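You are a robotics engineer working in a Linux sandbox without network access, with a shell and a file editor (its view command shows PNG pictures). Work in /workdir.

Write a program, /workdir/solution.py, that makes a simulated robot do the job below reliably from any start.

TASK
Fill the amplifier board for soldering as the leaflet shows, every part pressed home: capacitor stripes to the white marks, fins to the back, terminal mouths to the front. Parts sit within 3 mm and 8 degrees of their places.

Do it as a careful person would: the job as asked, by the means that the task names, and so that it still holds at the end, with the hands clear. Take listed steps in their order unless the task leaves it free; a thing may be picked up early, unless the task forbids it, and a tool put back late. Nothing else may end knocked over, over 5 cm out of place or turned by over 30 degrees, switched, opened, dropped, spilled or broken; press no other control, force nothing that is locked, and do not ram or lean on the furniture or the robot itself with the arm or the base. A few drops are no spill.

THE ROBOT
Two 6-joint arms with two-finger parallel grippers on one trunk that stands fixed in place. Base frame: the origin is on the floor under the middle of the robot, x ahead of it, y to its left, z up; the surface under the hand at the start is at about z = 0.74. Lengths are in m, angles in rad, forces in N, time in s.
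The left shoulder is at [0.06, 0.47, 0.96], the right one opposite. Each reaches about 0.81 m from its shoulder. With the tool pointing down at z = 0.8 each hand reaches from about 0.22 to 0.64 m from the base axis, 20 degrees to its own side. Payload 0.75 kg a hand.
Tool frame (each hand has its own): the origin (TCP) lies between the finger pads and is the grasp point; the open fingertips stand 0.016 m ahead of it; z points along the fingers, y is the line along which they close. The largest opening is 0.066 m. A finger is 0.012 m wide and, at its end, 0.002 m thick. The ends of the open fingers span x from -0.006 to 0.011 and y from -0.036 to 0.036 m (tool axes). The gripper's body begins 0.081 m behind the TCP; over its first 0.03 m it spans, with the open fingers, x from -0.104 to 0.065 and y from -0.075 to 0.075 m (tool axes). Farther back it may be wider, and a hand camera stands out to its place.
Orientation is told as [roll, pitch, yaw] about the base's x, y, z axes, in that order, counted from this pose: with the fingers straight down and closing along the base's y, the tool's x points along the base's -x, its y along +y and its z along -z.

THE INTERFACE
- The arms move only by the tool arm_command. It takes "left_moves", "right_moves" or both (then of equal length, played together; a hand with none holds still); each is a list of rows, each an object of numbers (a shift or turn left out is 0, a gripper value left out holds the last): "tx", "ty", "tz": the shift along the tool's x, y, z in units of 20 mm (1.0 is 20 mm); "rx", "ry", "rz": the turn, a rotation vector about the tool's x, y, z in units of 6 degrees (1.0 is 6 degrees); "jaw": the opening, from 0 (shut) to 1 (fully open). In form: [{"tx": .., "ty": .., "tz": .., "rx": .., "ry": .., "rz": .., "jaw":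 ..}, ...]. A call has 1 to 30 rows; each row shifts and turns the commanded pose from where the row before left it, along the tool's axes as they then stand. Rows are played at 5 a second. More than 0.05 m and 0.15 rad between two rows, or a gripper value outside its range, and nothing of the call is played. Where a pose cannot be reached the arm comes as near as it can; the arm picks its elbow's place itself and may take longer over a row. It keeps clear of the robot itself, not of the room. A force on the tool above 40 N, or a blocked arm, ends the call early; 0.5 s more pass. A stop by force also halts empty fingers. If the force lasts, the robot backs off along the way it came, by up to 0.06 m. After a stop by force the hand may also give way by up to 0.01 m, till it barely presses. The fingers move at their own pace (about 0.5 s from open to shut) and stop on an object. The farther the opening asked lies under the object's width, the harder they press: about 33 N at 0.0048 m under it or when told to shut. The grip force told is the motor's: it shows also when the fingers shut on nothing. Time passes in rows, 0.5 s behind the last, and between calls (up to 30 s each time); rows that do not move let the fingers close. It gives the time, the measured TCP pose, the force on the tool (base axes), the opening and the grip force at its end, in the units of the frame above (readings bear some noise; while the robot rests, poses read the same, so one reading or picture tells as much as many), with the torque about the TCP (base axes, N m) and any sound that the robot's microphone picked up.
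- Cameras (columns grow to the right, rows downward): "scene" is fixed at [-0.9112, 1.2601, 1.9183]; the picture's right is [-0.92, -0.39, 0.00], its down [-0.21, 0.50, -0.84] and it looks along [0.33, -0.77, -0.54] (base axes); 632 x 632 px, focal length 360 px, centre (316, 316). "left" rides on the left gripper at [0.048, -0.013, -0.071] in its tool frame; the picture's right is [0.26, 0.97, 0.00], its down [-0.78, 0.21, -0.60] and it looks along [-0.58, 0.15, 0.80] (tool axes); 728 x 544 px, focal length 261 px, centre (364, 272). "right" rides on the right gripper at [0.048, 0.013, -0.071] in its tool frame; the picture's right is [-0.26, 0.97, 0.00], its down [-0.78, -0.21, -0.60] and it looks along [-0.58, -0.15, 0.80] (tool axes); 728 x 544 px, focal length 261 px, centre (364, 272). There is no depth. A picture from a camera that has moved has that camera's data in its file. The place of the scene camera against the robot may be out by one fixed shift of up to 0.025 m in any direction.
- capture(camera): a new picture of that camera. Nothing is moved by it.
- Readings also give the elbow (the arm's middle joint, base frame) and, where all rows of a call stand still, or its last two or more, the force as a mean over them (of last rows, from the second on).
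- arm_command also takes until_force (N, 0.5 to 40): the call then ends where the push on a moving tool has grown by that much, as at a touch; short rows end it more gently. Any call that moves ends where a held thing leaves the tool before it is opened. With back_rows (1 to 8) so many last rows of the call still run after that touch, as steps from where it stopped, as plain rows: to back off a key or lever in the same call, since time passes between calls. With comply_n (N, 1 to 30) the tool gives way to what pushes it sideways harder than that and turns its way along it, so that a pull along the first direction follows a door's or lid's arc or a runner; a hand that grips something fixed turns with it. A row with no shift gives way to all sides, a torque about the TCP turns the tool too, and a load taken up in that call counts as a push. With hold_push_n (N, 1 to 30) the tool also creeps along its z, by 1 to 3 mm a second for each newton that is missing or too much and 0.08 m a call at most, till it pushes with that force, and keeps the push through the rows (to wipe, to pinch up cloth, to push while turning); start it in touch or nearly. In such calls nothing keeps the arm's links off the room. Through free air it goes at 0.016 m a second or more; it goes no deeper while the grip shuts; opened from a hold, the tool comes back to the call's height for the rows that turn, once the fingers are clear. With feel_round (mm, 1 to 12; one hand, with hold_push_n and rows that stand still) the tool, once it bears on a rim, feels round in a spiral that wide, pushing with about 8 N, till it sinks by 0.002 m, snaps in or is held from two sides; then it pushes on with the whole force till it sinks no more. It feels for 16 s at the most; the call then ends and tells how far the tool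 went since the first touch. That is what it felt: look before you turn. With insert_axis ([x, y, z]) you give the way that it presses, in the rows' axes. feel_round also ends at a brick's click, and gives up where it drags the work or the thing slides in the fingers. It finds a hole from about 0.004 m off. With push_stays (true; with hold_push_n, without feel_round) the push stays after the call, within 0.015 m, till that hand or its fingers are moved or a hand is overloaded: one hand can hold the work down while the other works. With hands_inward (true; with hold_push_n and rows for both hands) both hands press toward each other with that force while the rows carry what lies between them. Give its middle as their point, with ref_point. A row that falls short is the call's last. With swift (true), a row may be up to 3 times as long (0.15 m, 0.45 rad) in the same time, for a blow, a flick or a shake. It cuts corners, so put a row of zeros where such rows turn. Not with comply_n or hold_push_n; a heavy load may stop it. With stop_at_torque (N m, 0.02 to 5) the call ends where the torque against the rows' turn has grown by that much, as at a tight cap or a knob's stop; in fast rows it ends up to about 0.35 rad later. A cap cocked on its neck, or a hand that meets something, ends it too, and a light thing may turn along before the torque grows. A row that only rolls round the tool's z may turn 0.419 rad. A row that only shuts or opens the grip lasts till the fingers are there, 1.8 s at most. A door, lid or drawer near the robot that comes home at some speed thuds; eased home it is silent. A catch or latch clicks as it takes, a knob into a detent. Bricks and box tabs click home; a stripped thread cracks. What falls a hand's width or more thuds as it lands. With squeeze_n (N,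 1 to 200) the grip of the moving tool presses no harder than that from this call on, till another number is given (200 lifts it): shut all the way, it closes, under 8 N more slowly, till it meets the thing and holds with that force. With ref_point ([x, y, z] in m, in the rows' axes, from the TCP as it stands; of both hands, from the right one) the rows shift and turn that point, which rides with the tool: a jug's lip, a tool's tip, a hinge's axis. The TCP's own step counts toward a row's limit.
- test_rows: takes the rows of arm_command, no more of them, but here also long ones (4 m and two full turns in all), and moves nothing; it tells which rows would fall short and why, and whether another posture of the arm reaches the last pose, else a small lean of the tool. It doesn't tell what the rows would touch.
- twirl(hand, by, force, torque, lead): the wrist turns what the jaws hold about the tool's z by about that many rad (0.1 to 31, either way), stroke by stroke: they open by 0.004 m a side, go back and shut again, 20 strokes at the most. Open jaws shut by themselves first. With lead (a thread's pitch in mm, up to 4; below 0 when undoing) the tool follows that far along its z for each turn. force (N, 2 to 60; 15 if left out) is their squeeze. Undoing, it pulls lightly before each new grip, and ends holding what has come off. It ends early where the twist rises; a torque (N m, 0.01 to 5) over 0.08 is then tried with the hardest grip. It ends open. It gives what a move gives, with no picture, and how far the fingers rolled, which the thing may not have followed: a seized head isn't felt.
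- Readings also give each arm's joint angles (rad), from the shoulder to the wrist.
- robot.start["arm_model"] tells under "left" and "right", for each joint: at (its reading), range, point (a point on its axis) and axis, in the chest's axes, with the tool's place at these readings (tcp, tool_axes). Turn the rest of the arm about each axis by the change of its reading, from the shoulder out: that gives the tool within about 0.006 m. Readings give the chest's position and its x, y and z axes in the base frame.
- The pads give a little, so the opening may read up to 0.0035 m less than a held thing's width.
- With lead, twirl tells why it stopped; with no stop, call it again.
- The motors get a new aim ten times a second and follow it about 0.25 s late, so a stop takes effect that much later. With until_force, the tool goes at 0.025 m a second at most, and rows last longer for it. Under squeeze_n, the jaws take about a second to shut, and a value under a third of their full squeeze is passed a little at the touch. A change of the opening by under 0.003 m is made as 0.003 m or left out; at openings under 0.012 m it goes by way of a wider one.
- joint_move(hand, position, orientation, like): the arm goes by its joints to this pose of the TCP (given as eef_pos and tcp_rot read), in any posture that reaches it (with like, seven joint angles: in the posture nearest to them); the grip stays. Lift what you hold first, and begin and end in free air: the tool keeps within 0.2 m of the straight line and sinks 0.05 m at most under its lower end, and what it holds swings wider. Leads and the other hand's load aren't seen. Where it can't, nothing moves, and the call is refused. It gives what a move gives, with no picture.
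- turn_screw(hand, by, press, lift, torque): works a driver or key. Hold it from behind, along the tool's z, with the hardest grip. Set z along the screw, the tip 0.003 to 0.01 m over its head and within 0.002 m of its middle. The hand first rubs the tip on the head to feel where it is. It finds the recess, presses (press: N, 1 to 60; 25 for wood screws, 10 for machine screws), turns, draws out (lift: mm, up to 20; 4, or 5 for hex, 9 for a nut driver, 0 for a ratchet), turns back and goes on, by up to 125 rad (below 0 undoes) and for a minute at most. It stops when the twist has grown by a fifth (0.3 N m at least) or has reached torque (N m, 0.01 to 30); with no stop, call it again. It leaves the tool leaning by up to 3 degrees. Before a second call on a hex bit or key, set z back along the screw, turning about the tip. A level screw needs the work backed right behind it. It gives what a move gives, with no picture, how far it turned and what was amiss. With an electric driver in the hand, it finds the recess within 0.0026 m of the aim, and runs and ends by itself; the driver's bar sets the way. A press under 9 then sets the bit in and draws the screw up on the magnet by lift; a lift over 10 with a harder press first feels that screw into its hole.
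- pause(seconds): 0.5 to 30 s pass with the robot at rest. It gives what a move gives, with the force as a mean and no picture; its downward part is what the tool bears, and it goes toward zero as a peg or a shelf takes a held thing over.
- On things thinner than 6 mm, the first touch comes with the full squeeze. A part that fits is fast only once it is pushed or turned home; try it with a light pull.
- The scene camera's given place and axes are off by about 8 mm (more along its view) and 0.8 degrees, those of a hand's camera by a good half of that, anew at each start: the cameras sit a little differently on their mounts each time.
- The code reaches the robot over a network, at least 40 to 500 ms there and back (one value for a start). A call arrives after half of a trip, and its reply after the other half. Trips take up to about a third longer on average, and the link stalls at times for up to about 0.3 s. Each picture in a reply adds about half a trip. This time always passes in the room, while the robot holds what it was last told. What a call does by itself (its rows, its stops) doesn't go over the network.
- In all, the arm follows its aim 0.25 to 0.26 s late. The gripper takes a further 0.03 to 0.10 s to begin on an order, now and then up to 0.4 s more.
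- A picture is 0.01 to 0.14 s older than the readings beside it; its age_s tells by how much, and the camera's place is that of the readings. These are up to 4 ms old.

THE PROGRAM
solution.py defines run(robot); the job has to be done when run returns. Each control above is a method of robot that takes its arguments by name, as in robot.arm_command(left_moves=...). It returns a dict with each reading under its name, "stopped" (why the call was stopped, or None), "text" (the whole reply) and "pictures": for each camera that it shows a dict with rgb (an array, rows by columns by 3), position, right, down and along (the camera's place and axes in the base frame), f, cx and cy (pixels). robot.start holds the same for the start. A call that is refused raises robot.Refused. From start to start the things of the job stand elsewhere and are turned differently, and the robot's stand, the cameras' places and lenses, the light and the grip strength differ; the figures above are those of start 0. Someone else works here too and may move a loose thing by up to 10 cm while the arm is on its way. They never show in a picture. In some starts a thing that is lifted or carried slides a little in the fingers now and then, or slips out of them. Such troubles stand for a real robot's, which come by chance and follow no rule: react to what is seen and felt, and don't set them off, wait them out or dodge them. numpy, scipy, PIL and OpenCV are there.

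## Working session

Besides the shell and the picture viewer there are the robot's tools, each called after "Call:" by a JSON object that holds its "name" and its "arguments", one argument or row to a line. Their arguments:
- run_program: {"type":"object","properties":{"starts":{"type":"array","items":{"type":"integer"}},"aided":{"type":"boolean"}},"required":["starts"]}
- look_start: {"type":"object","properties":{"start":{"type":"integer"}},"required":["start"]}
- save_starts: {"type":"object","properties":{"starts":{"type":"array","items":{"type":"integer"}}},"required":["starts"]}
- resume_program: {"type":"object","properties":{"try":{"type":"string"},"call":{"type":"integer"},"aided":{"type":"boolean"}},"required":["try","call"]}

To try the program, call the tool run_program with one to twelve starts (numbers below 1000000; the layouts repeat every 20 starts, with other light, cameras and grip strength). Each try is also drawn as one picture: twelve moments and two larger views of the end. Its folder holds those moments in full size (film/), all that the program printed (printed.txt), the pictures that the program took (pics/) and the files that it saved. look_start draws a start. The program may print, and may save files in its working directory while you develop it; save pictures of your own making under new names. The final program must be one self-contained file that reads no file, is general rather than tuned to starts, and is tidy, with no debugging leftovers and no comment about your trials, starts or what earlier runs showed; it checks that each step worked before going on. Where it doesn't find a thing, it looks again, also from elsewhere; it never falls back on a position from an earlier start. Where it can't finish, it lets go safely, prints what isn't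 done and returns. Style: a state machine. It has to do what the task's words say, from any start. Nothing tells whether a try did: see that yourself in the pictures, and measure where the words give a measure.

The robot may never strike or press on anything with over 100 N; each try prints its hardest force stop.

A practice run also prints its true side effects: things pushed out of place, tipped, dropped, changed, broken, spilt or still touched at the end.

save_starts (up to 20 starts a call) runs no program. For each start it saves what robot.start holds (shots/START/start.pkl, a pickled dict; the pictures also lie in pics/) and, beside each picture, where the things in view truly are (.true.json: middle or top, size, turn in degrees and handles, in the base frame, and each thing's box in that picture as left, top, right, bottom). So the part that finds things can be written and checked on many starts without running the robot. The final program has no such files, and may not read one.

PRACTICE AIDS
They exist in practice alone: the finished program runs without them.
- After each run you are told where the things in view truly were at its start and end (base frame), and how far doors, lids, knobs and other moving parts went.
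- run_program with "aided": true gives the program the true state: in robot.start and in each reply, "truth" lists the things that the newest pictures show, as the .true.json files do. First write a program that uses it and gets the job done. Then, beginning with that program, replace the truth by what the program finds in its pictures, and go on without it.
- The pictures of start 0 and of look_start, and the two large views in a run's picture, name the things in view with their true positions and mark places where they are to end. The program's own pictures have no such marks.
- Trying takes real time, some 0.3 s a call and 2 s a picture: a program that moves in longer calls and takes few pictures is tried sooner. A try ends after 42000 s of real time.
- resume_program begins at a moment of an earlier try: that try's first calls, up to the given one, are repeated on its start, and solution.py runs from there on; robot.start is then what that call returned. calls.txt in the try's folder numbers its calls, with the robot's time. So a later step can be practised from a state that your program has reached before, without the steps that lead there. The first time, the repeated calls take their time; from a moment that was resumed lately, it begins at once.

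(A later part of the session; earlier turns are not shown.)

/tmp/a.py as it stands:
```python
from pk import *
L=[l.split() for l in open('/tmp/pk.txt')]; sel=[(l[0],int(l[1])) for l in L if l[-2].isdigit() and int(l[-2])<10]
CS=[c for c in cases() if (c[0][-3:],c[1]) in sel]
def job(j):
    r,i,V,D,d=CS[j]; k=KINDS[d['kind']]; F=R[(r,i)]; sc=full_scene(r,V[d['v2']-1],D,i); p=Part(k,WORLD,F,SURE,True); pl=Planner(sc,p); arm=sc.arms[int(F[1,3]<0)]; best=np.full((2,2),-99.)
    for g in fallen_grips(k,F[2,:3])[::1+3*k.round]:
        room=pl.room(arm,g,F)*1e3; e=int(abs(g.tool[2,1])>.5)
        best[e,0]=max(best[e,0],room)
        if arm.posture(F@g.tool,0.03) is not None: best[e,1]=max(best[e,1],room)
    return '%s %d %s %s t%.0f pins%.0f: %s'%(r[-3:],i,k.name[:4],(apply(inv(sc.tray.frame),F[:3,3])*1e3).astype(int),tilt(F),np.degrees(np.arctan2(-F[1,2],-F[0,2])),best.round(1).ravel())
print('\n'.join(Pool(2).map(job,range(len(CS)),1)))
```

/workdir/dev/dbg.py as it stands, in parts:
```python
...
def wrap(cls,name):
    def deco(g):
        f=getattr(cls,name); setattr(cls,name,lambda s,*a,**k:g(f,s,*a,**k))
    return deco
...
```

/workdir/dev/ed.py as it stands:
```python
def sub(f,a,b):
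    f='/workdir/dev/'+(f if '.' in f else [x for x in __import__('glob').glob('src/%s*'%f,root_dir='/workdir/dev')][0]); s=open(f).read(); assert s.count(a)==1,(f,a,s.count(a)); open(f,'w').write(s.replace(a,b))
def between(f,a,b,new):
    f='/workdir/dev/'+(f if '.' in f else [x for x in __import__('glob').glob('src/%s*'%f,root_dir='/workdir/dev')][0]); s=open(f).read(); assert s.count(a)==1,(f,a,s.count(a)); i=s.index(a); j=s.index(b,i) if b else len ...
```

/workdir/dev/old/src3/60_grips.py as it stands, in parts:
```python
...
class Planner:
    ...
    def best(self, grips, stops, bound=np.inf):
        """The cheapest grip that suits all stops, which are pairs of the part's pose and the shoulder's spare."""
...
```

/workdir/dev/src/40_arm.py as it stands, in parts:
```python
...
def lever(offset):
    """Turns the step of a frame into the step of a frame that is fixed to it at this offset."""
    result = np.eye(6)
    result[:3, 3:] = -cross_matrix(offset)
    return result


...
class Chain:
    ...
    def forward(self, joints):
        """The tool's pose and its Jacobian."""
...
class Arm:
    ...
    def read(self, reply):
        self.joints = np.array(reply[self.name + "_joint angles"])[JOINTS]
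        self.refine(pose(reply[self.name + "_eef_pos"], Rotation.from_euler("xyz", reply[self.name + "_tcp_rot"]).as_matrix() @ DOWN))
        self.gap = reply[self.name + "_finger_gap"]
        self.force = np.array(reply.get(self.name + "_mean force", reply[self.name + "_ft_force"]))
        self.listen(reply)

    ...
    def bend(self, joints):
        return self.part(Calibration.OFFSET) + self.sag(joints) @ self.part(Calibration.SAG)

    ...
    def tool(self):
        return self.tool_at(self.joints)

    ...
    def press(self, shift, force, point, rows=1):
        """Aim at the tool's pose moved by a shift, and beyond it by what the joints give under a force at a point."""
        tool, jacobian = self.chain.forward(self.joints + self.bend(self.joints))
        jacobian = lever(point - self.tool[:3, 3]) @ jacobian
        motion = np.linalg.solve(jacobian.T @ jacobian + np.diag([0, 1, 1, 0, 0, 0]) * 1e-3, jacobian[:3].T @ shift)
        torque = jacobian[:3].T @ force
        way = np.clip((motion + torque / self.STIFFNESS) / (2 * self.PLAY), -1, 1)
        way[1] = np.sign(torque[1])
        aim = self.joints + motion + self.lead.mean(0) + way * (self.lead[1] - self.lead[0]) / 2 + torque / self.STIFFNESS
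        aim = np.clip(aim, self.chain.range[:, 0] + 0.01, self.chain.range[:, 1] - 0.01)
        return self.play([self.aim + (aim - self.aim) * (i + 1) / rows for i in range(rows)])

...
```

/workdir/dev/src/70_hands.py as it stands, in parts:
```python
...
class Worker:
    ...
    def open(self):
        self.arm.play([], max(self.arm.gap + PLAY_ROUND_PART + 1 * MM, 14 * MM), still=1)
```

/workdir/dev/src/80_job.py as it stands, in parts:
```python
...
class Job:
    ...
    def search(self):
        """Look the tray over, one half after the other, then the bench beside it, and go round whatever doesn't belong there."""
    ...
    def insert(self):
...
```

```bash
cd /workdir/dev && cat > wrap.py <<'EOF'
import sys,io,re,tokenize,ast,textwrap,functools
W=120
src=open(sys.argv[1]).read(); L=src.split('\n')
def layout(toks,indent):
    # toks: (text, space before, was a break, counts as depth)
    @functools.lru_cache(None)
    def go(i,col,stack):
        if i==len(toks): return 0,''
        t,sp,was,deep=toks[i]; best=(1e9,''); prev=toks[i-1][0] if i else ''
        opts=[(0,' '*sp,col+sp)]
        if stack and sp:
            pen={'for':0,'if':3,'else':6,'or':4,'and':6,'+':16,'-':18,'@':30,'*':34,'/':34,'<':24,'>':24,'>=':24,'&':20}.get(t)
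            if t in '+-' and not toks[i+1][1]: pen=None
            if t in '*' and not toks[i+1][1]: pen=None
            if prev==',': pen=8 if not stack[-1][2] else None
            if pen is not None: opts.append((70+28*sum(s[1] for s in stack)+pen-15*was+((W-col)/60)**2*4,'\n'+' '*stack[-1][0],stack[-1][0]))
        for c,s,at in opts:
            end=at+len(t)
            if end>W: continue
            st=stack+((end,deep,False),) if t in('(','[','{') else stack[:-1] if t in(')',']','}') else stack
            if st and t in('for','lambda'): st=st[:-1]+(st[-1][:2]+(True,),)
            if st and t in('in',':'): st=st[:-1]+(st[-1][:2]+(False,),)
            r=go(i+1,end,st)
            if c+r[0]<best[0]: best=(c+r[0],s+t+r[1])
        return best
    c,s=go(0,indent,()); return c,' '*indent+s
def variants(T):
    yield 0,T
    texts=[t[0] for t in T]; d=0; first=None
    if texts[0] in('return','if','elif','while'): first=1
    else:
        for i,t in enumerate(texts):
            d+=(t in('(','[','{'))-(t in(')',']','}'))
            if d==0 and t in('=','+=','-=','|='): first=i+1
    if first and texts[0] not in('def','for'):
        last=len(T)-(texts[-1]==':')
        yield 38,T[:first]+[('(',1,0,0),(T[first][0],0,0,1)]+T[first+1:last]+[(')',0,0,1)]+T[last:]
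out=[]; done=0; cur=[]
for tok in tokenize.generate_tokens(io.StringIO(src).readline):
    if tok.type in(tokenize.INDENT,tokenize.DEDENT,tokenize.NL,tokenize.ENDMARKER) or tok.type==tokenize.COMMENT and not cur: continue
    if tok.type!=tokenize.NEWLINE: cur.append(tok); continue
    toks,cur=cur,[]; a,b=toks[0].start[0]-1,toks[-1].end[0]; ind=toks[0].start[1]; pad=' '*ind
    if all(len(l)<=W for l in L[a:b]): continue
    out+=L[done:a]; done=b
    if len(toks)==1 and toks[0].string.startswith('"""'):
        lines=[l.strip() for l in toks[0].string[:-3].rstrip().split('\n')]
        if len(pad+lines[0])+3*(len(lines)==1)>W and '. ' in lines[0]:
            h,r=lines[0].split('. ',1); lines=[h+'.','',r]+lines[2:]
        for l in lines: out+=textwrap.wrap(l,W,initial_indent=pad,subsequent_indent=pad) or ['']
        out.append(pad+'"""'); continue
    notes=[t.string for t in toks if t.type==tokenize.COMMENT]; toks=[t for t in toks if t.type!=tokenize.COMMENT]; T=[]
    for p,t in zip([None]+toks,toks):
        br=bool(p) and p.end[0]!=t.start[0]
        T.append((t.string,0 if not p else int(p.string not in '([{' and t.string not in ')]}') if br else t.start[1]-p.end[1],int(br),1))
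    c,s=min((c+r[0],r[1]) for c,v in variants(T) for r in [layout(tuple(v),ind)])
    if c>1e8: print('cannot',a+1,file=sys.stderr); out+=L[a:b]; continue
    if notes and '\n' not in s and len(s)+2+len(notes[0])<=W: out.append(s+'  '+notes[0])
    else: out+=[pad+n for n in notes]+s.split('\n')
new='\n'.join(out+L[done:])
norm=lambda s:re.sub(r'(\\n|\s)+',' ',ast.dump(ast.parse(s))).replace(" '","'").replace(' "','"')
assert norm(src)==norm(new)
open(sys.argv[1],'w').write(new)
EOF
python3 - <<'EOF'
import sys; sys.path.insert(0,'.')
from ed import *
sub('40','''        tool, jacobian = self.chain.forward(self.joints + self.bend(self.joints))
        jacobian = lever(point - self.tool[:3, 3]) @ jacobian
''','''        jacobian = lever(point - self.tool[:3, 3]) @ self.chain.forward(self.joints + self.bend(self.joints))[1]
''')
EOF
cat src/*.py > /tmp/a.py; cp /tmp/a.py /tmp/b.py; python3 --version; python3 wrap.py /tmp/b.py; wc -l /tmp/b.py; awk 'length>120' /tmp/b.py; diff /tmp/a.py /tmp/b.py | grep '^>' | cut -c3- | sed -n '1,150p'
```

```text
Python 3.13.15
2600 /tmp/b.py
    # Where the left hand looks from in a search, as x, y and z on the tray, heading and lean; the right hand mirrors them.
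        inside = (depth > 0.01) & (pixels > margin).all(-1) & (pixels
                                                               < (width - 1 - margin, height - 1 - margin)).all(-1)
        return cv2.remap(self.rgb, grid, None, cv2.INTER_LINEAR,
                         borderMode=cv2.BORDER_REPLICATE).reshape(pixels.shape[:-1] + (3,))
    rows[:, 0:3], rows[:, 3:6], rows[:, 6:9], rows[:, 9:12], rows[:, 12] = (points, along, inward,
                                                                            np.divide(mix, max(np.linalg.norm(mix), 1)),
                                                                            kind)
                    rows.append(segment(start, end, np.eye(3)[i] * (1 - 2 * si) - np.eye(3)[j] * (1 - 2 * sj), ANY,
                                        pitch=pitch))
        beyond = np.c_[np.hypot(*(points - self.axis)[:, :2].T) - self.radius,
                       np.maximum(self.bottom - points[:, 2], points[:, 2] - self.top)]
        self.back, self.height, self.reach = inv(self.frame), (height + radius) * MM, max(height + radius, end,
                                                                                          -start) * MM
        field = np.minimum(ndimage.gaussian_filter1d(peaks, blur / self.FINE, axis=1, mode="constant") * 2.5 * blur
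                           / self.FINE, 1)
    """A pose fitted to pictures, its covariance, the number of edge points in view, and the share of them that agree.
    """
            reach = max(np.percentile(np.linalg.norm(Profiles(view, edges[::5], frame[:3, 3], 1).jacobian @ scatter,
                                                     axis=1), 70) for view, edges in sets) * 3
# how much red, green and blue count for an edge
WHITE, DARK, MUCH_DARKER = (1, 0.3, 1), (-1, -1, -1), (-0.17, -0.17, -0.17)
        points += [a + (b - a) * i / count + (c - a) * j / count for i in range(count + 1)
                   for j in range(count + 1 - i)]
    return np.vstack([segment(centre + p - q, centre + p + q, -unit(p), STEP, mix, FINE)
                      for p, q in ((u, v), (-u, v), (v, u), (-v, u))])
    feet are the points that touch first; from there it has depth to go. Higher than its perch, it may stand on
    something.
    holds tell how the fingers may close on it: the hand's heading in degrees, the middle, the width, a cost, and the
    push it bears.
    leeway is how far beside its seat it may land; landings are the aims of one try after another, across and along the
    closing line.
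            self.feet, self.depth, self.perch, self.leeway = (np.outer(self.pins, EY) - PIN_LENGTH * EZ, PIN_LENGTH,
                                                              3.5 * MM, mm(0.7, 0.7))
            self.feet, self.depth, self.perch, self.leeway = mm((0, 15, 0), (0, -15, 0)), 3.5 * MM, 4.4 * MM, mm(1.1,
                                                                                                                 0.7)
        rim = np.vstack([solid.edges(10 * np.array(eye))[:, 0:3] for solid in solids
                         for eye in ((1, 1, 1), (-1, -1, -1))])
        marks += [(EZ,
                   segment(top + outward * lid * MM, top + outward * (radius - 0.6) * MM, inward, STEP, bright, FINE)),
                  (outward, segment((outward * radius + 2 * EZ) * MM,
                                    (outward * radius + (height - 1) * EZ) * MM, inward, STEP, bright, FINE)),
            edges = arc(height * MM * EZ, radius * MM, STEP, (1, 0.2, -0.6), (angle - 7.5 * DEG, angle + 7.5 * DEG),
                        FINE)
FUSE = Kind("fuse", (), [Roll(4.95, 9.6, 18.8, 5), Roll(4.95, -18.8, -9.6, 5), Roll(4.75, -9.6, 9.6, 5)], polar=False,
            holds=[(90, (0, 0), 9.5, 0, 22)])
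RELAY = Kind("relay", (11, -4, -11), [block(12.5, 28.6, 25)],
             [(EZ, patch(mm(0, 11.4, 25.15), mm(5, 0, 0), mm(0, 1.5, 0), DARK))])
RECTIFIER = Kind("rectifier", (12.5, 2.5, -5, -12.5),
                 [Box((-2.8, -15, 0), (2.8, 11, 20.9)), Box((-2.8, 11, 0), (2.8, 15, 17))],
                holds=[(0, (0, 0), 13.85, 3, 26), (90, (0, 0), 9.85, 0, 26)]
                + [(side * 35.5, (0, 0), 16.95, 75, 14) for side in (-1, 1)])
                  [(-EX, carried(pose(mm(-3.7, 0, 16), rot(-np.pi / 2 * EY)),
                                 arc(np.zeros(3), 2.8 * MM, STEP, pitch=FINE)))], top=6,
                  holds=[(0, (4.5, 0), 23.8, 3, 26), (90, (5.55, 0), 16.1, 0, 26)]
                  + [(side * 41, (6.6, -side), 25.3, 15, 18) for side in (-1, 1)],
                  looks=[PACKAGE, Box((2.3, -11.9, 0), (4.8, 11.9, 31.85))]
                  + [Box((4.8, y - 0.85, 0), (13.6, y + 0.85, 31.85)) for y in np.linspace(-11.1, 11.1, 5)])
    boxes = {FUSE: (17.7, 45.7), TERMINAL: (15.6, 22.5), RELAY: (15.7, 31.6), RECTIFIER: (8.6, 32.5),
             RESISTOR: (12.6, 16.6)}
        rows = [arc(centre, radius, LINE, WHITE, (np.pi + 0.1, 2 * np.pi - 0.1)),
                arc(centre, radius + 0.4 * MM, STEP, WHITE, (0, np.pi))]
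        rows += [segment(centre + side * radius * EX, centre + side * mm(2.5, 0, 0), EY, STEP, WHITE)
                 for side in (-1, 1)]
        rows = [rectangle(centre + mm(9.05, 0, 0), mm(10.2, 27.5), STEP, WHITE),
                segment(centre + mm(-4.3, -13.3, 0), centre + mm(-4.3, 13.3, 0), EX, LINE, WHITE)]
    holder = [Box((-49, -160, -40), (51.5, 160, -34.5))] + [Box((-39.5, side * 134.5, -35), (42, side * 156, 4))
                                                            for side in (-1, 1)]
    clips = [Box((-50.5, y + side * 9.8, 0), (-35.5, y + side * 21.5, 14.5)) for _, _, y in LEAFLET[0]
             for side in (-1, 1)]
    PATCHES = ((BLUE, (-185, -430), (185, 430), -0.5),
               (BLUE, (-155, -400), (155, 400), 0.3), (PINK, (-155, -400), (155, 400), -1),
    posts = [Box((x + a * 5.5, y + b * 11.4, 0), (x + a * 10, y + b * 18.6, 11)) for x, y in CRADLES for a in (-1, 1)
             for b in (-1, 1)]
    # and the bench beyond, left and right
    outskirts = [Box((-290, side * 360, -13), (260, side * 800, -12)) for side in (1, -1)]
    # the bench and the leaflet
    surroundings = [Box((-400, -900, -60), (400, 900, -12)), Box((200, -260, -12), (400, 260, 330))]
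                      + [segment(mm(x + a * 1.42, side * 186, 12.5), mm(x + a * 1.42, side * 374, 12.5), a * EX, STEP,
                                 (1, 0.5, 0.5), 3 * MM) for x in ROWS for side in (-1, 1) for a in (-1, 1)])
    FINGER = np.array([(-1.5, 0, 15.5), (6.5, 0.3, 17), (-1.5, 2, 15.5), (6.5, 2.2, 17), (-23.5, 6, -45),
                       (-26, 7, -54), (-22, 7.5, -59), (17.6, 7.8, -59), (25.2, 7.2, -52), (23.8, 6.4, -44.5),
                       (16.6, 27.7, -58.4), (21.9, 21.1, -41.1), (25.2, 25.6, -44.9), (16.9, 21, -29),
    BULGE, ROOT = mm((24, 30, -47), (21, 29.5, -37), (19, 24.5, -31), (-20, 30, -40)), Box((-26, 7.5, -90),
                                                                                           (17, 28, -55)).corners
    LINES = (((-1.35, -0.11, 14.8), (-23.3, 6.04, -45.3), (1, 0, -0.3)),
             ((7.6, 1.0, 16.8), (16.9, 21.0, -29.0), (-1, -0.5, -0.3)))
    BODY = np.vstack([skin(Box(*box).corners, 10 * MM)
                      for box in (((-25, -77, -110), (25, 77, -74)), ((-105, -29, -146), (30, 29, -98)),
                                  ((-30, -30, -215), (32, 30, -146)))])
        return [(piece + gap / 2 * EY) * (1, side, 1) for piece in (np.vstack([cls.FINGER, cls.BULGE]), cls.ROOT)
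                for side in (-1, 1)]
                                  np.multiply(inward, (1, side, 1)), STEP, MUCH_DARKER, MM)
                          for start, end, inward in cls.LINES for side in (-1, 1)])
        upper, fore, hand = (np.linalg.norm(link)
                             for link in (elbow - shoulder, wrist - elbow, self.tool[:3, 3] - wrist))
        arm = self.zero[:3] + (mirror * np.arctan2(np.cross(ahead, reach)[2], ahead @ reach), slope - first,
                               bend - second + first)
    For each arm: the joints' offsets, their sag, the step of its base and that of its camera; then the steps of the
    tray and the board.
                self.update(slope, 4 * sighting.noise, sighting.information,
                            pull + sighting.information @ slope @ (point - self.state))
        # aim minus reading on the way down and up
        self.lead = np.array([self.DROOP - self.PLAY, self.DROOP + self.PLAY])
        self.refine(pose(reply[self.name + "_eef_pos"],
                         Rotation.from_euler("xyz", reply[self.name + "_tcp_rot"]).as_matrix() @ DOWN))
        slope[:, self.first:self.first + Calibration.SIZE] = np.c_[turning, turning @ self.sag(joints),
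                                                                   lever(camera[:3, 3] - apply(base, self.shoulder)),
                                                                   both((base @ tool)[:3, :3])]
                rows.append(dict(zip(("tx", "ty", "tz", "rx", "ry", "rz"),
                                     map(float, np.r_[local[:3] / 0.02, local[3:] / (6 * DEG)]))))
            middle, half = self.lead.mean(0), np.clip((self.lead[1] - self.lead[0]) / 2, 0.3 * self.PLAY,
                                                      1.7 * self.PLAY)
        aim = self.joints + motion + self.lead.mean(0) + way * (self.lead[1]
                                                                - self.lead[0]) / 2 + torque / self.STIFFNESS
        jacobian = weights[:, None] * (lever(tool[:3, :3] @ point)
                                       @ self.chain.forward(self.joints + self.bend(self.joints))[1])
        count = int(np.ceil(max(np.linalg.norm(step[:3]) / 0.035, np.abs(goal - start).max() / 0.12,
                                np.linalg.norm(step[3:]) / 0.12, 1e-9)))
    return pose(picture["position"],
                Rotation.from_matrix(np.array([picture["right"], picture["down"], picture["along"]]).T).as_matrix())
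# how well the pose of a part in its slot is known
STANDING = spread(mm(0.6, 1.5, 0.3), np.array([0.7, 0.7, 2.5]) * DEG)
    excess = (green - np.maximum(red, blue) - 0.02, blue - np.maximum(red, green) - 0.02,
              np.minimum(red - green - 0.04, blue - green + 0.065))
    maps = (np.vstack([tints(view.colours(view.project(plane)[0])), np.ones((1, len(xs), len(ys)))])
            * view.usable(plane)).astype(np.float32)
    """A part, with its pose relative to its holder: the tray, an arm or the board.
    facing is what speaks for its way round.
        self.tray, self.board = Fixture(Tray, self.calibration, Calibration.TRAY), Fixture(Board, self.calibration,
                                                                                           Calibration.BOARD)
        return [(fixture.frame, fixture.shape.solids) for fixture in (self.tray, self.board)
                if fixture.rough is not None]
        """Take a picture with this hand's camera and mask the fingers in it.

        The fingers can tell how the camera sits on the hand.
        """
            self.sight(view, arm.seen_from_camera, FINGER_NOISE, Hand.outline(arm.gap), fewest=40, needed=SEEN,
                       tries=12)
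        """Fit a thing's edges, and learn from them if enough agree.

        Returns the share that does, nan where too few are in view.
        """
        fit = max((fit_pose([view], outline, np.eye(4), covariance, start=nudged(np.eye(4), step)) for step in steps),
                  key=lambda each: each.evidence)
            self.calibration.learn(Sighting(predict, noise, fit.frame @ predicted, np.linalg.inv(fit.covariance)
                                            - known, known @ difference(fit.frame, np.eye(4))))
        edges = edges[unhidden(eye, points, self.fixtures(), -0.2 * MM)
                      & unhidden(eye, points, self.bodies(), 0.7 * MM)]
            calibration.learn(Sighting(partial(fixture.seen_from, arm, arm.joints), READING_NOISE, seen,
                                       np.linalg.inv(doubt)))
```

```bash
cd /workdir/dev && cp -r src old/v33 && cat > split.py <<'EOF'
# split long multiple assignments into single ones where the values don't use the targets
import sys,ast,re
for f in sys.argv[1:]:
    s=open(f).read(); L=s.split('\n'); edits=[]
    for n in ast.walk(ast.parse(s)):
        if isinstance(n,ast.Assign) and len(n.targets)==1 and isinstance(n.targets[0],ast.Tuple) and isinstance(n.value,ast.Tuple) and n.lineno==n.end_lineno and n.end_col_offset>120:
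            g=lambda e:ast.get_source_segment(s,e); T=list(map(g,n.targets[0].elts)); V=list(map(g,n.value.elts))
            if len(T)!=len(V) or len(L[n.lineno-1])>n.end_col_offset or any(re.search(r'(?<![\w.])'+re.escape(t.split('[')[0])+r'\b',v) for i,t in enumerate(T) for v in V[i+1:]): print('kept',f,n.lineno); continue
            line=lambda a,b:' '*n.col_offset+', '.join(T[a:b])+' = '+', '.join(V[a:b])
            k=min(range(1,len(T)),key=lambda k:max(len(line(0,k)),len(line(k,None))))
            L[n.lineno-1]=line(0,k)+'\n'+line(k,None); print(f[4:6],[t for t in T[:k]],'|',', '.join(V[k:])[:70])
    open(f,'w').write('\n'.join(L))
EOF
python3 split.py src/*.py; sed -i 's/yield 38,/yield 12,/; s/70+28\*sum/60+34*sum/' wrap.py; cat src/*.py > /tmp/a.py; cp /tmp/a.py /tmp/b.py; python3 wrap.py /tmp/b.py;  diff /tmp/a.py /tmp/b.py | grep '^>' | cut -c3- | awk '/A part, with its pose/{on=1} on' | sed 's/^    //' 
```

```text
20 ['rows[:, 0:3]', 'rows[:, 3:6]', 'rows[:, 6:9]'] | np.divide(mix, max(np.linalg.norm(mix), 1)), kind
20 ['self.back', 'self.height'] | max(height + radius, end, -start) * MM
30 ['BULGE'] | Box((-26, 7.5, -90), (17, 28, -55)).corners
30 ['self.feet'] | PIN_LENGTH, 3.5 * MM, mm(0.7, 0.7)
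30 ['self.feet', 'self.depth'] | 4.4 * MM, mm(1.1, 0.7)
40 ['middle'] | np.clip((self.lead[1] - self.lead[0]) / 2, 0.3 * self.PLAY, 1.7 * self
50 ['self.tray'] | Fixture(Board, self.calibration, Calibration.BOARD)
"""A part, with its pose relative to its holder: the tray, an arm or the board.
facing is what speaks for its way round.
    return [(fixture.frame, fixture.shape.solids) for fixture in (self.tray, self.board)
            if fixture.rough is not None]
    """Take a picture with this hand's camera and mask the fingers in it.

    The fingers can tell how the camera sits on the hand.
    """
        self.sight(view, arm.seen_from_camera, FINGER_NOISE, Hand.outline(arm.gap), fewest=40, needed=SEEN,
                   tries=12)
    """Fit a thing's edges, and learn from them if enough agree.

    Returns the share that does, nan where too few are in view.
    """
    fit = max((fit_pose([view], outline, np.eye(4), covariance, start=nudged(np.eye(4), step)) for step in steps),
              key=lambda each: each.evidence)
        self.calibration.learn(Sighting(predict, noise, fit.frame @ predicted, np.linalg.inv(fit.covariance)
                                        - known, known @ difference(fit.frame, np.eye(4))))
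    edges = edges[unhidden(eye, points, self.fixtures(), -0.2 * MM)
                  & unhidden(eye, points, self.bodies(), 0.7 * MM)]
        calibration.learn(Sighting(partial(fixture.seen_from, arm, arm.joints), READING_NOISE, seen,
                                   np.linalg.inv(doubt)))
    return ([body for body in self.bodies(without) if np.linalg.norm(body[0][:3, 3] - frame[:3, 3]) < 0.09]
            + self.fixtures())
    return fit_pose(views, self.outline_of(kind, self.around(prior, without)), prior, turn @ covariance @ turn.T,
                    noise)
    """Fit a part as it is thought to stand and turned half round.

    Returns the likelier fit and what speaks for its way round.
    """
        facing += sum(self.mouths(view, fit.frame, without) - self.mouths(view, turned.frame, without)
                      for view in views)
    """What speaks for a terminal block's mouths lying on this front: they are much darker than the wall over them.
    """
    samples = [(view.colours(view.project(points)[0]), view.rgb[::8, ::8, 0])
               for view in views if view.usable(points).all()]
    views = (view for view in views
             if view.usable(apply(frame, Box((-8, -15, 0), (8, 15, 25)).corners)).mean() > 0.7)
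    """The likeliest part within 8 mm of a seat, along its slot, as kind, fit and facing; None where there is none.
    """
            score = sum(Profiles(view, edges, frame[:3, 3], 24).score(steps, 1.0)
                        for view, edges in outlines if len(edges) > 3)
    found = [(kind, fit, facing) for kind, fit, facing in found
             if fit.evidence > 0 and not self.bare(views, kind, fit.frame)]
    found += [self.scan(views, mm(x, side * y, Tray.TOP), PINNED) for x in Tray.ROWS
              for y in np.arange(Tray.SLOT[0] + 11, Tray.SLOT[1], 14)]
    return (sum(place[0] is kind for step in LEAFLET for place in step)
            - sum(part.kind is kind for part in self.parts))
        fit, facing = self.fit_either_way(views, part.kind, part.where, doubt, part, np.inf
                                          if part.fallen else part.facing)
for frame, boxes, surface in ((tray, Tray.outskirts, OUTSKIRTS), (tray, [Tray.apron], WOOD),
                              (tray, [Tray.plate], UNKNOWN), (tray, [Tray.face], BLUE), (tray, Tray.strips, PINK),
                              (tray, Tray.slots + Tray.blocks, UNKNOWN), (board, Board.solids, UNKNOWN),
                              (board, [Board.face], GREEN), (board, Board.holder[1:] + Board.clips, UNKNOWN)):
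        paint(surfaces, view, apply(frame, np.linspace(box.corners[:, None], box.corners, 12).reshape(-1, 3)),
              surface)
return np.log(rgb.astype(np.float32) + 8) @ np.array([(1, -0.5, 1 / 3), (0, 1, 1 / 3), (-1, -0.5, 1 / 3)],
                                                     np.float32)
"""For each pixel: 1 where it lacks the colour of the surface that it ought to show, -1 where it has it, 0 where
that can't be told.
The outskirts of the bench count only in a search far out. Other things lie there, so a pixel ought to look like
most of those around it.
for surface, tolerance, gloss in ((GREEN, 0.25, 0.45), (BLUE, 0.2, 0.05), (PINK, 0.15, 0.35), (WOOD, 0.3, 0.3),
                                  (OUTSKIRTS, 0.3, 0.3)):
        usual = (shades(cv2.medianBlur(view.rgb.astype(np.uint8), 151))[pixels]
                 if surface == OUTSKIRTS else np.median(seen, axis=0)[None])
    vote[seen] = ndimage.map_coordinates(strangeness(scene, view, far_out), view.project(points[seen])[0].T[::-1],
                                         order=0)
score = ndimage.gaussian_filter(np.maximum(filled(scene, views, points), 0).reshape(grid.shape[:3]) ** 3,
                                1.0).ravel()
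    if (merits[i] > max(0.7 * merits.max(), 0)
        and all(np.trace(frame[:3, :3].T @ other[:3, :3]) < 1 + 2 * np.cos(30 * DEG) for other in poses)):
fits = [scene.fit_part(views, kind, frame, spread(1.5 * MM, 7 * DEG))
        for frame in rough_poses(scene, views, kind, point)]
    turns = (rot(roll * DEG * EZ) @ rot(flip * DEG * EX) for roll in range(0, 360, 30 if kind.round else 180)
             for flip in (0, 180))
    fits = [scene.fit_part(views, kind, best.frame @ pose(kind.middle, turn) @ pose(-kind.middle), doubt)
            for turn in turns]
"""A way to hold a part, or to stand on it with the fingertips: the tool's pose in the part's frame, and the opening
before and after.
"""
"""The grips from above on a part that lies with this direction of its own up, the best first: by its sides, or else
by its ends.
"""
holds = [(rot(heading * DEG * EZ), mm(*middle, 0) + height * EZ, width * MM, min(cost, 15))
         for heading, middle, width, cost, _ in kind.holds for height in heights if kind.round or heading % 90 == 0]
holds.append((np.eye(3), kind.middle, high[1] - low[1], 15)
             if kind is FUSE else (rot(90 * DEG * EX), (low + high) / 2 * EZ, high[2] - low[2], 45))
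        grips += [Grip(pose(pad + lift * MM * up, axes) @ pose(-Hand.PAD), width,
                       cost + 0.2 * slant + 0.7 * skew + 4 * lift, opening=width + 6 * MM) for lift in (0, 2, 4)]
"""All ways to set the fingertips on a part, the best first: far apart along its row of pins, so that it stays
level.
"""
grips = [Grip(pose(kind.top, hand_axes(heading, lean)) @ pose(-Hand.TIP), gap,
              lean + 15 * abs(np.sin(heading * DEG)) + 2 * (14 - gap / MM), opening=gap)
"""A place on the board: its seats, which are one or both ways round, the part that stands in it, and whether that
is home.
"""
    """How high a part with this pose on the board stands over its seat; infinite where its feet are beside it or it
    leans far.
    """
    # the pose that the part is pressed to, and how far it is dragged meanwhile
    self.landings, self.aim, self.drag = 0, None, np.zeros(3)
    """The room round the hand when it has this grip on the part in this pose; none where the arm can't get there.
    """
    if (tool[2, 2] > -0.35 or arm.posture(tool, spare) is None
        or arm.posture(raised(tool, self.hover(grip))) is None):
    return clearance(apply(tool, Hand.points(arm.mount, opening or grip.opening, grip.width)), self.obstacles,
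                     self.WANTED)
    return next((opening for opening in wider if self.room(arm, grip, self.part.where, opening) >= self.WANTED),
                grip.opening)
    """The ways to hold the part in one of these poses, the cheapest first, as (cost, arm, grip, number of the
    pose).
    """
    """The poses in which the part can be laid on a strip with this grip, first those in the middle row.

    A slot keeps a round part from rolling.
    """
    """The options at a place.

    Where the hand leans back, its camera sees only the part's top and not how the part hangs.
    """
    grips = sorted((Grip(grip.tool, grip.width, grip.cost + 2.5 * max(9 - grip.lean, 0) * (kind is not FUSE),
                         grip.firmness) for grip in upright_grips(kind) if grip.lean > -4 or kind is not FUSE),
                   key=lambda grip: grip.cost)
    """The first errand on the way to a place on the board: straight there, or to a seat on the tray for a better
    grip.
    """
        return (self.room(arm, grip, frame) + 3 * MM * (self.cost(arm, grip, frame) < np.inf)
                - 0.02 * np.linalg.norm((frame - self.part.where)[:3, 3]))
"""Plans for a fallen part.

Where the hand can't turn it upright at once, it is first laid in a bed from which it can.
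"""
    takes = self.options([grip for grip in fallen_grips(self.part.kind, frame[2, :3]) if grip.tool[2, 2] < -0.45],
                         [frame])
    takes = self.options([grip for grip in fallen_grips(part.kind, part.where[2, :3])
                          if abs(grip.tool[2, 2]) < 0.82], [part.where])
"""Pair parts of one kind with places so that the grips are good, and plan for the first place.

None where there is no way.
"""
distances = np.array([[np.linalg.norm((scene.board.frame @ place.seats[0] - part.where)[:3, 3]) for part in parts]
                      for place in places])
costs = 200 * distances ** 2 + [[min(planner.cheapest(options, planner.part.where)[1], 150) for planner in planners]
                                for options in puts]
    # how the part was thought to be held, with its doubt, and the views of it since
    self.hold, self.views = None, []
        if all(clearance(apply(arm.tool_at(joints), points), obstacles, self.ROOM) >= self.ROOM
               for joints in path[:-1]):
    # the robot's aim has parted from the one kept here
    if np.linalg.norm(self.miss(goal, Hand.PAD)) > 15 * MM and not arm.touches():
    """Bring the hand to a place in a frame, leaning further if its reach asks for that.

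    Returns whether it got there.
    """
    return [self.look() for x, y, z, heading, lean in lookouts
            if self.visit(tray.frame, mm(x, side * y, z), side * heading, lean)]
    """Pictures of a thing at this point from all sides that the arm can get to, each from as near as there is room.
    """
        goals = (pose(point, rot(ahead * DEG * EZ) @ rot(-more * DEG * EY) @ hand_axes(heading, lean))
                 @ pose(-distance * EZ) for distance in mm(60, 80, 105, 135) for more in (0, 12, 25))
    if not any(self.visit(np.eye(4), (x, side * y, BENCH + 0.26), side * heading, 25)
               and self.scene.survey(self.arm) for x, y, heading in lookouts):
    path = (arm.line(raised(arm.tool, height), stride)
            or arm.sweep(arm.joints, arm.joints - 1.7 * height * np.eye(6)[1]))
    """Move until a point of the tool is within so much of its goal sideways, and no more than so much over it.

    Returns what is left.
    """
    doubt = (slope @ spread((slide, 0.4 * MM, slide), (1.5 * DEG, pivot, 1.5 * DEG)) @ slope.T
             + part.fallen * spread(0.4 * MM, 2 * DEG))
    """Fit the held part to views with different backgrounds.

    Returns how well the last view agrees with its pose, and that pose.
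    """
    self.land(goal @ inv(part.relative), apply(part.relative, part.kind.feet.mean(0)), part.kind.depth - 2 * MM,
              goal[:3, :2] * leeway)
    for _, height in self.pressing(raised(landing, part.kind.depth) @ inv(part.relative), Hand.PAD, (1, 1, 1.5, 2),
                                   np.zeros(3)):
    """Press a point of the tool down ever harder.
    After each step, yields the force and the point's height over its place in a pose.
    overhang, tall = (0, 1) if feet is None else (np.clip(0, min((feet - start) @ ahead),
                                                          max((feet - start) @ ahead)), (start - feet[0])[2])
    """Press the landed part until done() holds, or it stands on its pins, or the fingers slide on it.

    Returns whether it gave way.
    """
    for force, height in self.pressing(goal @ inv(part.relative), Hand.PAD, forces, drag,
                                       apply(goal, part.kind.feet)):
    """Push a part whose top leans aside with the fingertips, which are to end at this pose, until done() holds.

    Returns the last force.
    """
    self.missing = []  # the parts that are still to be searched for, as their kinds and their last known places
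        for x, y, z, heading, lean, opening in ((-15, 200, 150, 0, 10, 66), (-45, 100, 120, -25, 20, 40),
                                                (-5, 0, 120, -40, 42, 20), (-85, 30, 120, -50, 20, 66),
                                                (-45, 140, 120, -90, 0, 66), (-15, 280, 120, 60, 0, 40)):
    """Look the tray over, one half after the other, then the bench beside it, and go round whatever doesn't belong
    there.
    """
    for arm, lookouts, space, least, count in ((near, self.OVER_TRAY, Tray.over_apron, 0.1, 3),
                                               (far, self.OVER_TRAY, Tray.over_apron, 0.03, 3),
                                               (near, self.OVER_BENCH, Tray.over_outskirts[scene.arms.index(near)],
                                                0.03, 7)):
    in_slot = (kind is not FUSE and where[2, 2] > np.cos(5 * DEG)
               and (inv(scene.tray.frame) @ where)[2, 3] < (Tray.TOP + 2) * MM)
    if place.failures >= self.TRIES / 2:  # a fallen part comes first, but it mustn't use up the tries of this place
    # it may have rolled on
    if not seen or part.fallen and np.linalg.norm(apply(part.where, part.kind.middle) - planned) > 3 * MM:
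    """Look at the part just over its seat, twice where its hold is in doubt, and land it in the pose that aim()
    gives.
    """
    """Slide the fuse's low end against its stop, so that the other end clears its own.

    Where it is felt, there is the seat.
    """
    # over the stop, or stuck short of it
    if not errand.arm.snapped() and (beyond > 2.2 * MM or beyond < -0.75 * MM and errand.landings < 2):
    gave_way = worker.press(errand.aim, [force for force in self.GRIP_FORCES if force <= errand.grip.firmness],
                            errand.drag, arm.snapped)
        # the fingers may have slid down on it
        part.give(arm, raised(part.where, max(1 * MM - (inv(errand.goal) @ part.where)[2, 3], 0)))
    worker.travel(raised(goal @ grip.tool, self.hover()), planner.widest_opening(arm, grip)
                  if by_grip else grip.opening)
        # the fingers will set it upright
        part.give(board, raised(goal, np.clip((inv(goal) @ part.where)[2, 3], 0, part.kind.depth)))
    force = worker.push(goal @ grip.tool, self.PUSH_FORCES,
                        (apply(part.where, part.kind.top) - apply(goal, part.kind.top)) * (1, 1, 0), arm.snapped)
        if part and not (scene.spot(scene.nearest_views(views, part.where), part, place.doubt)
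                         and place.height_of(part.relative) < 2.5 * MM):
```

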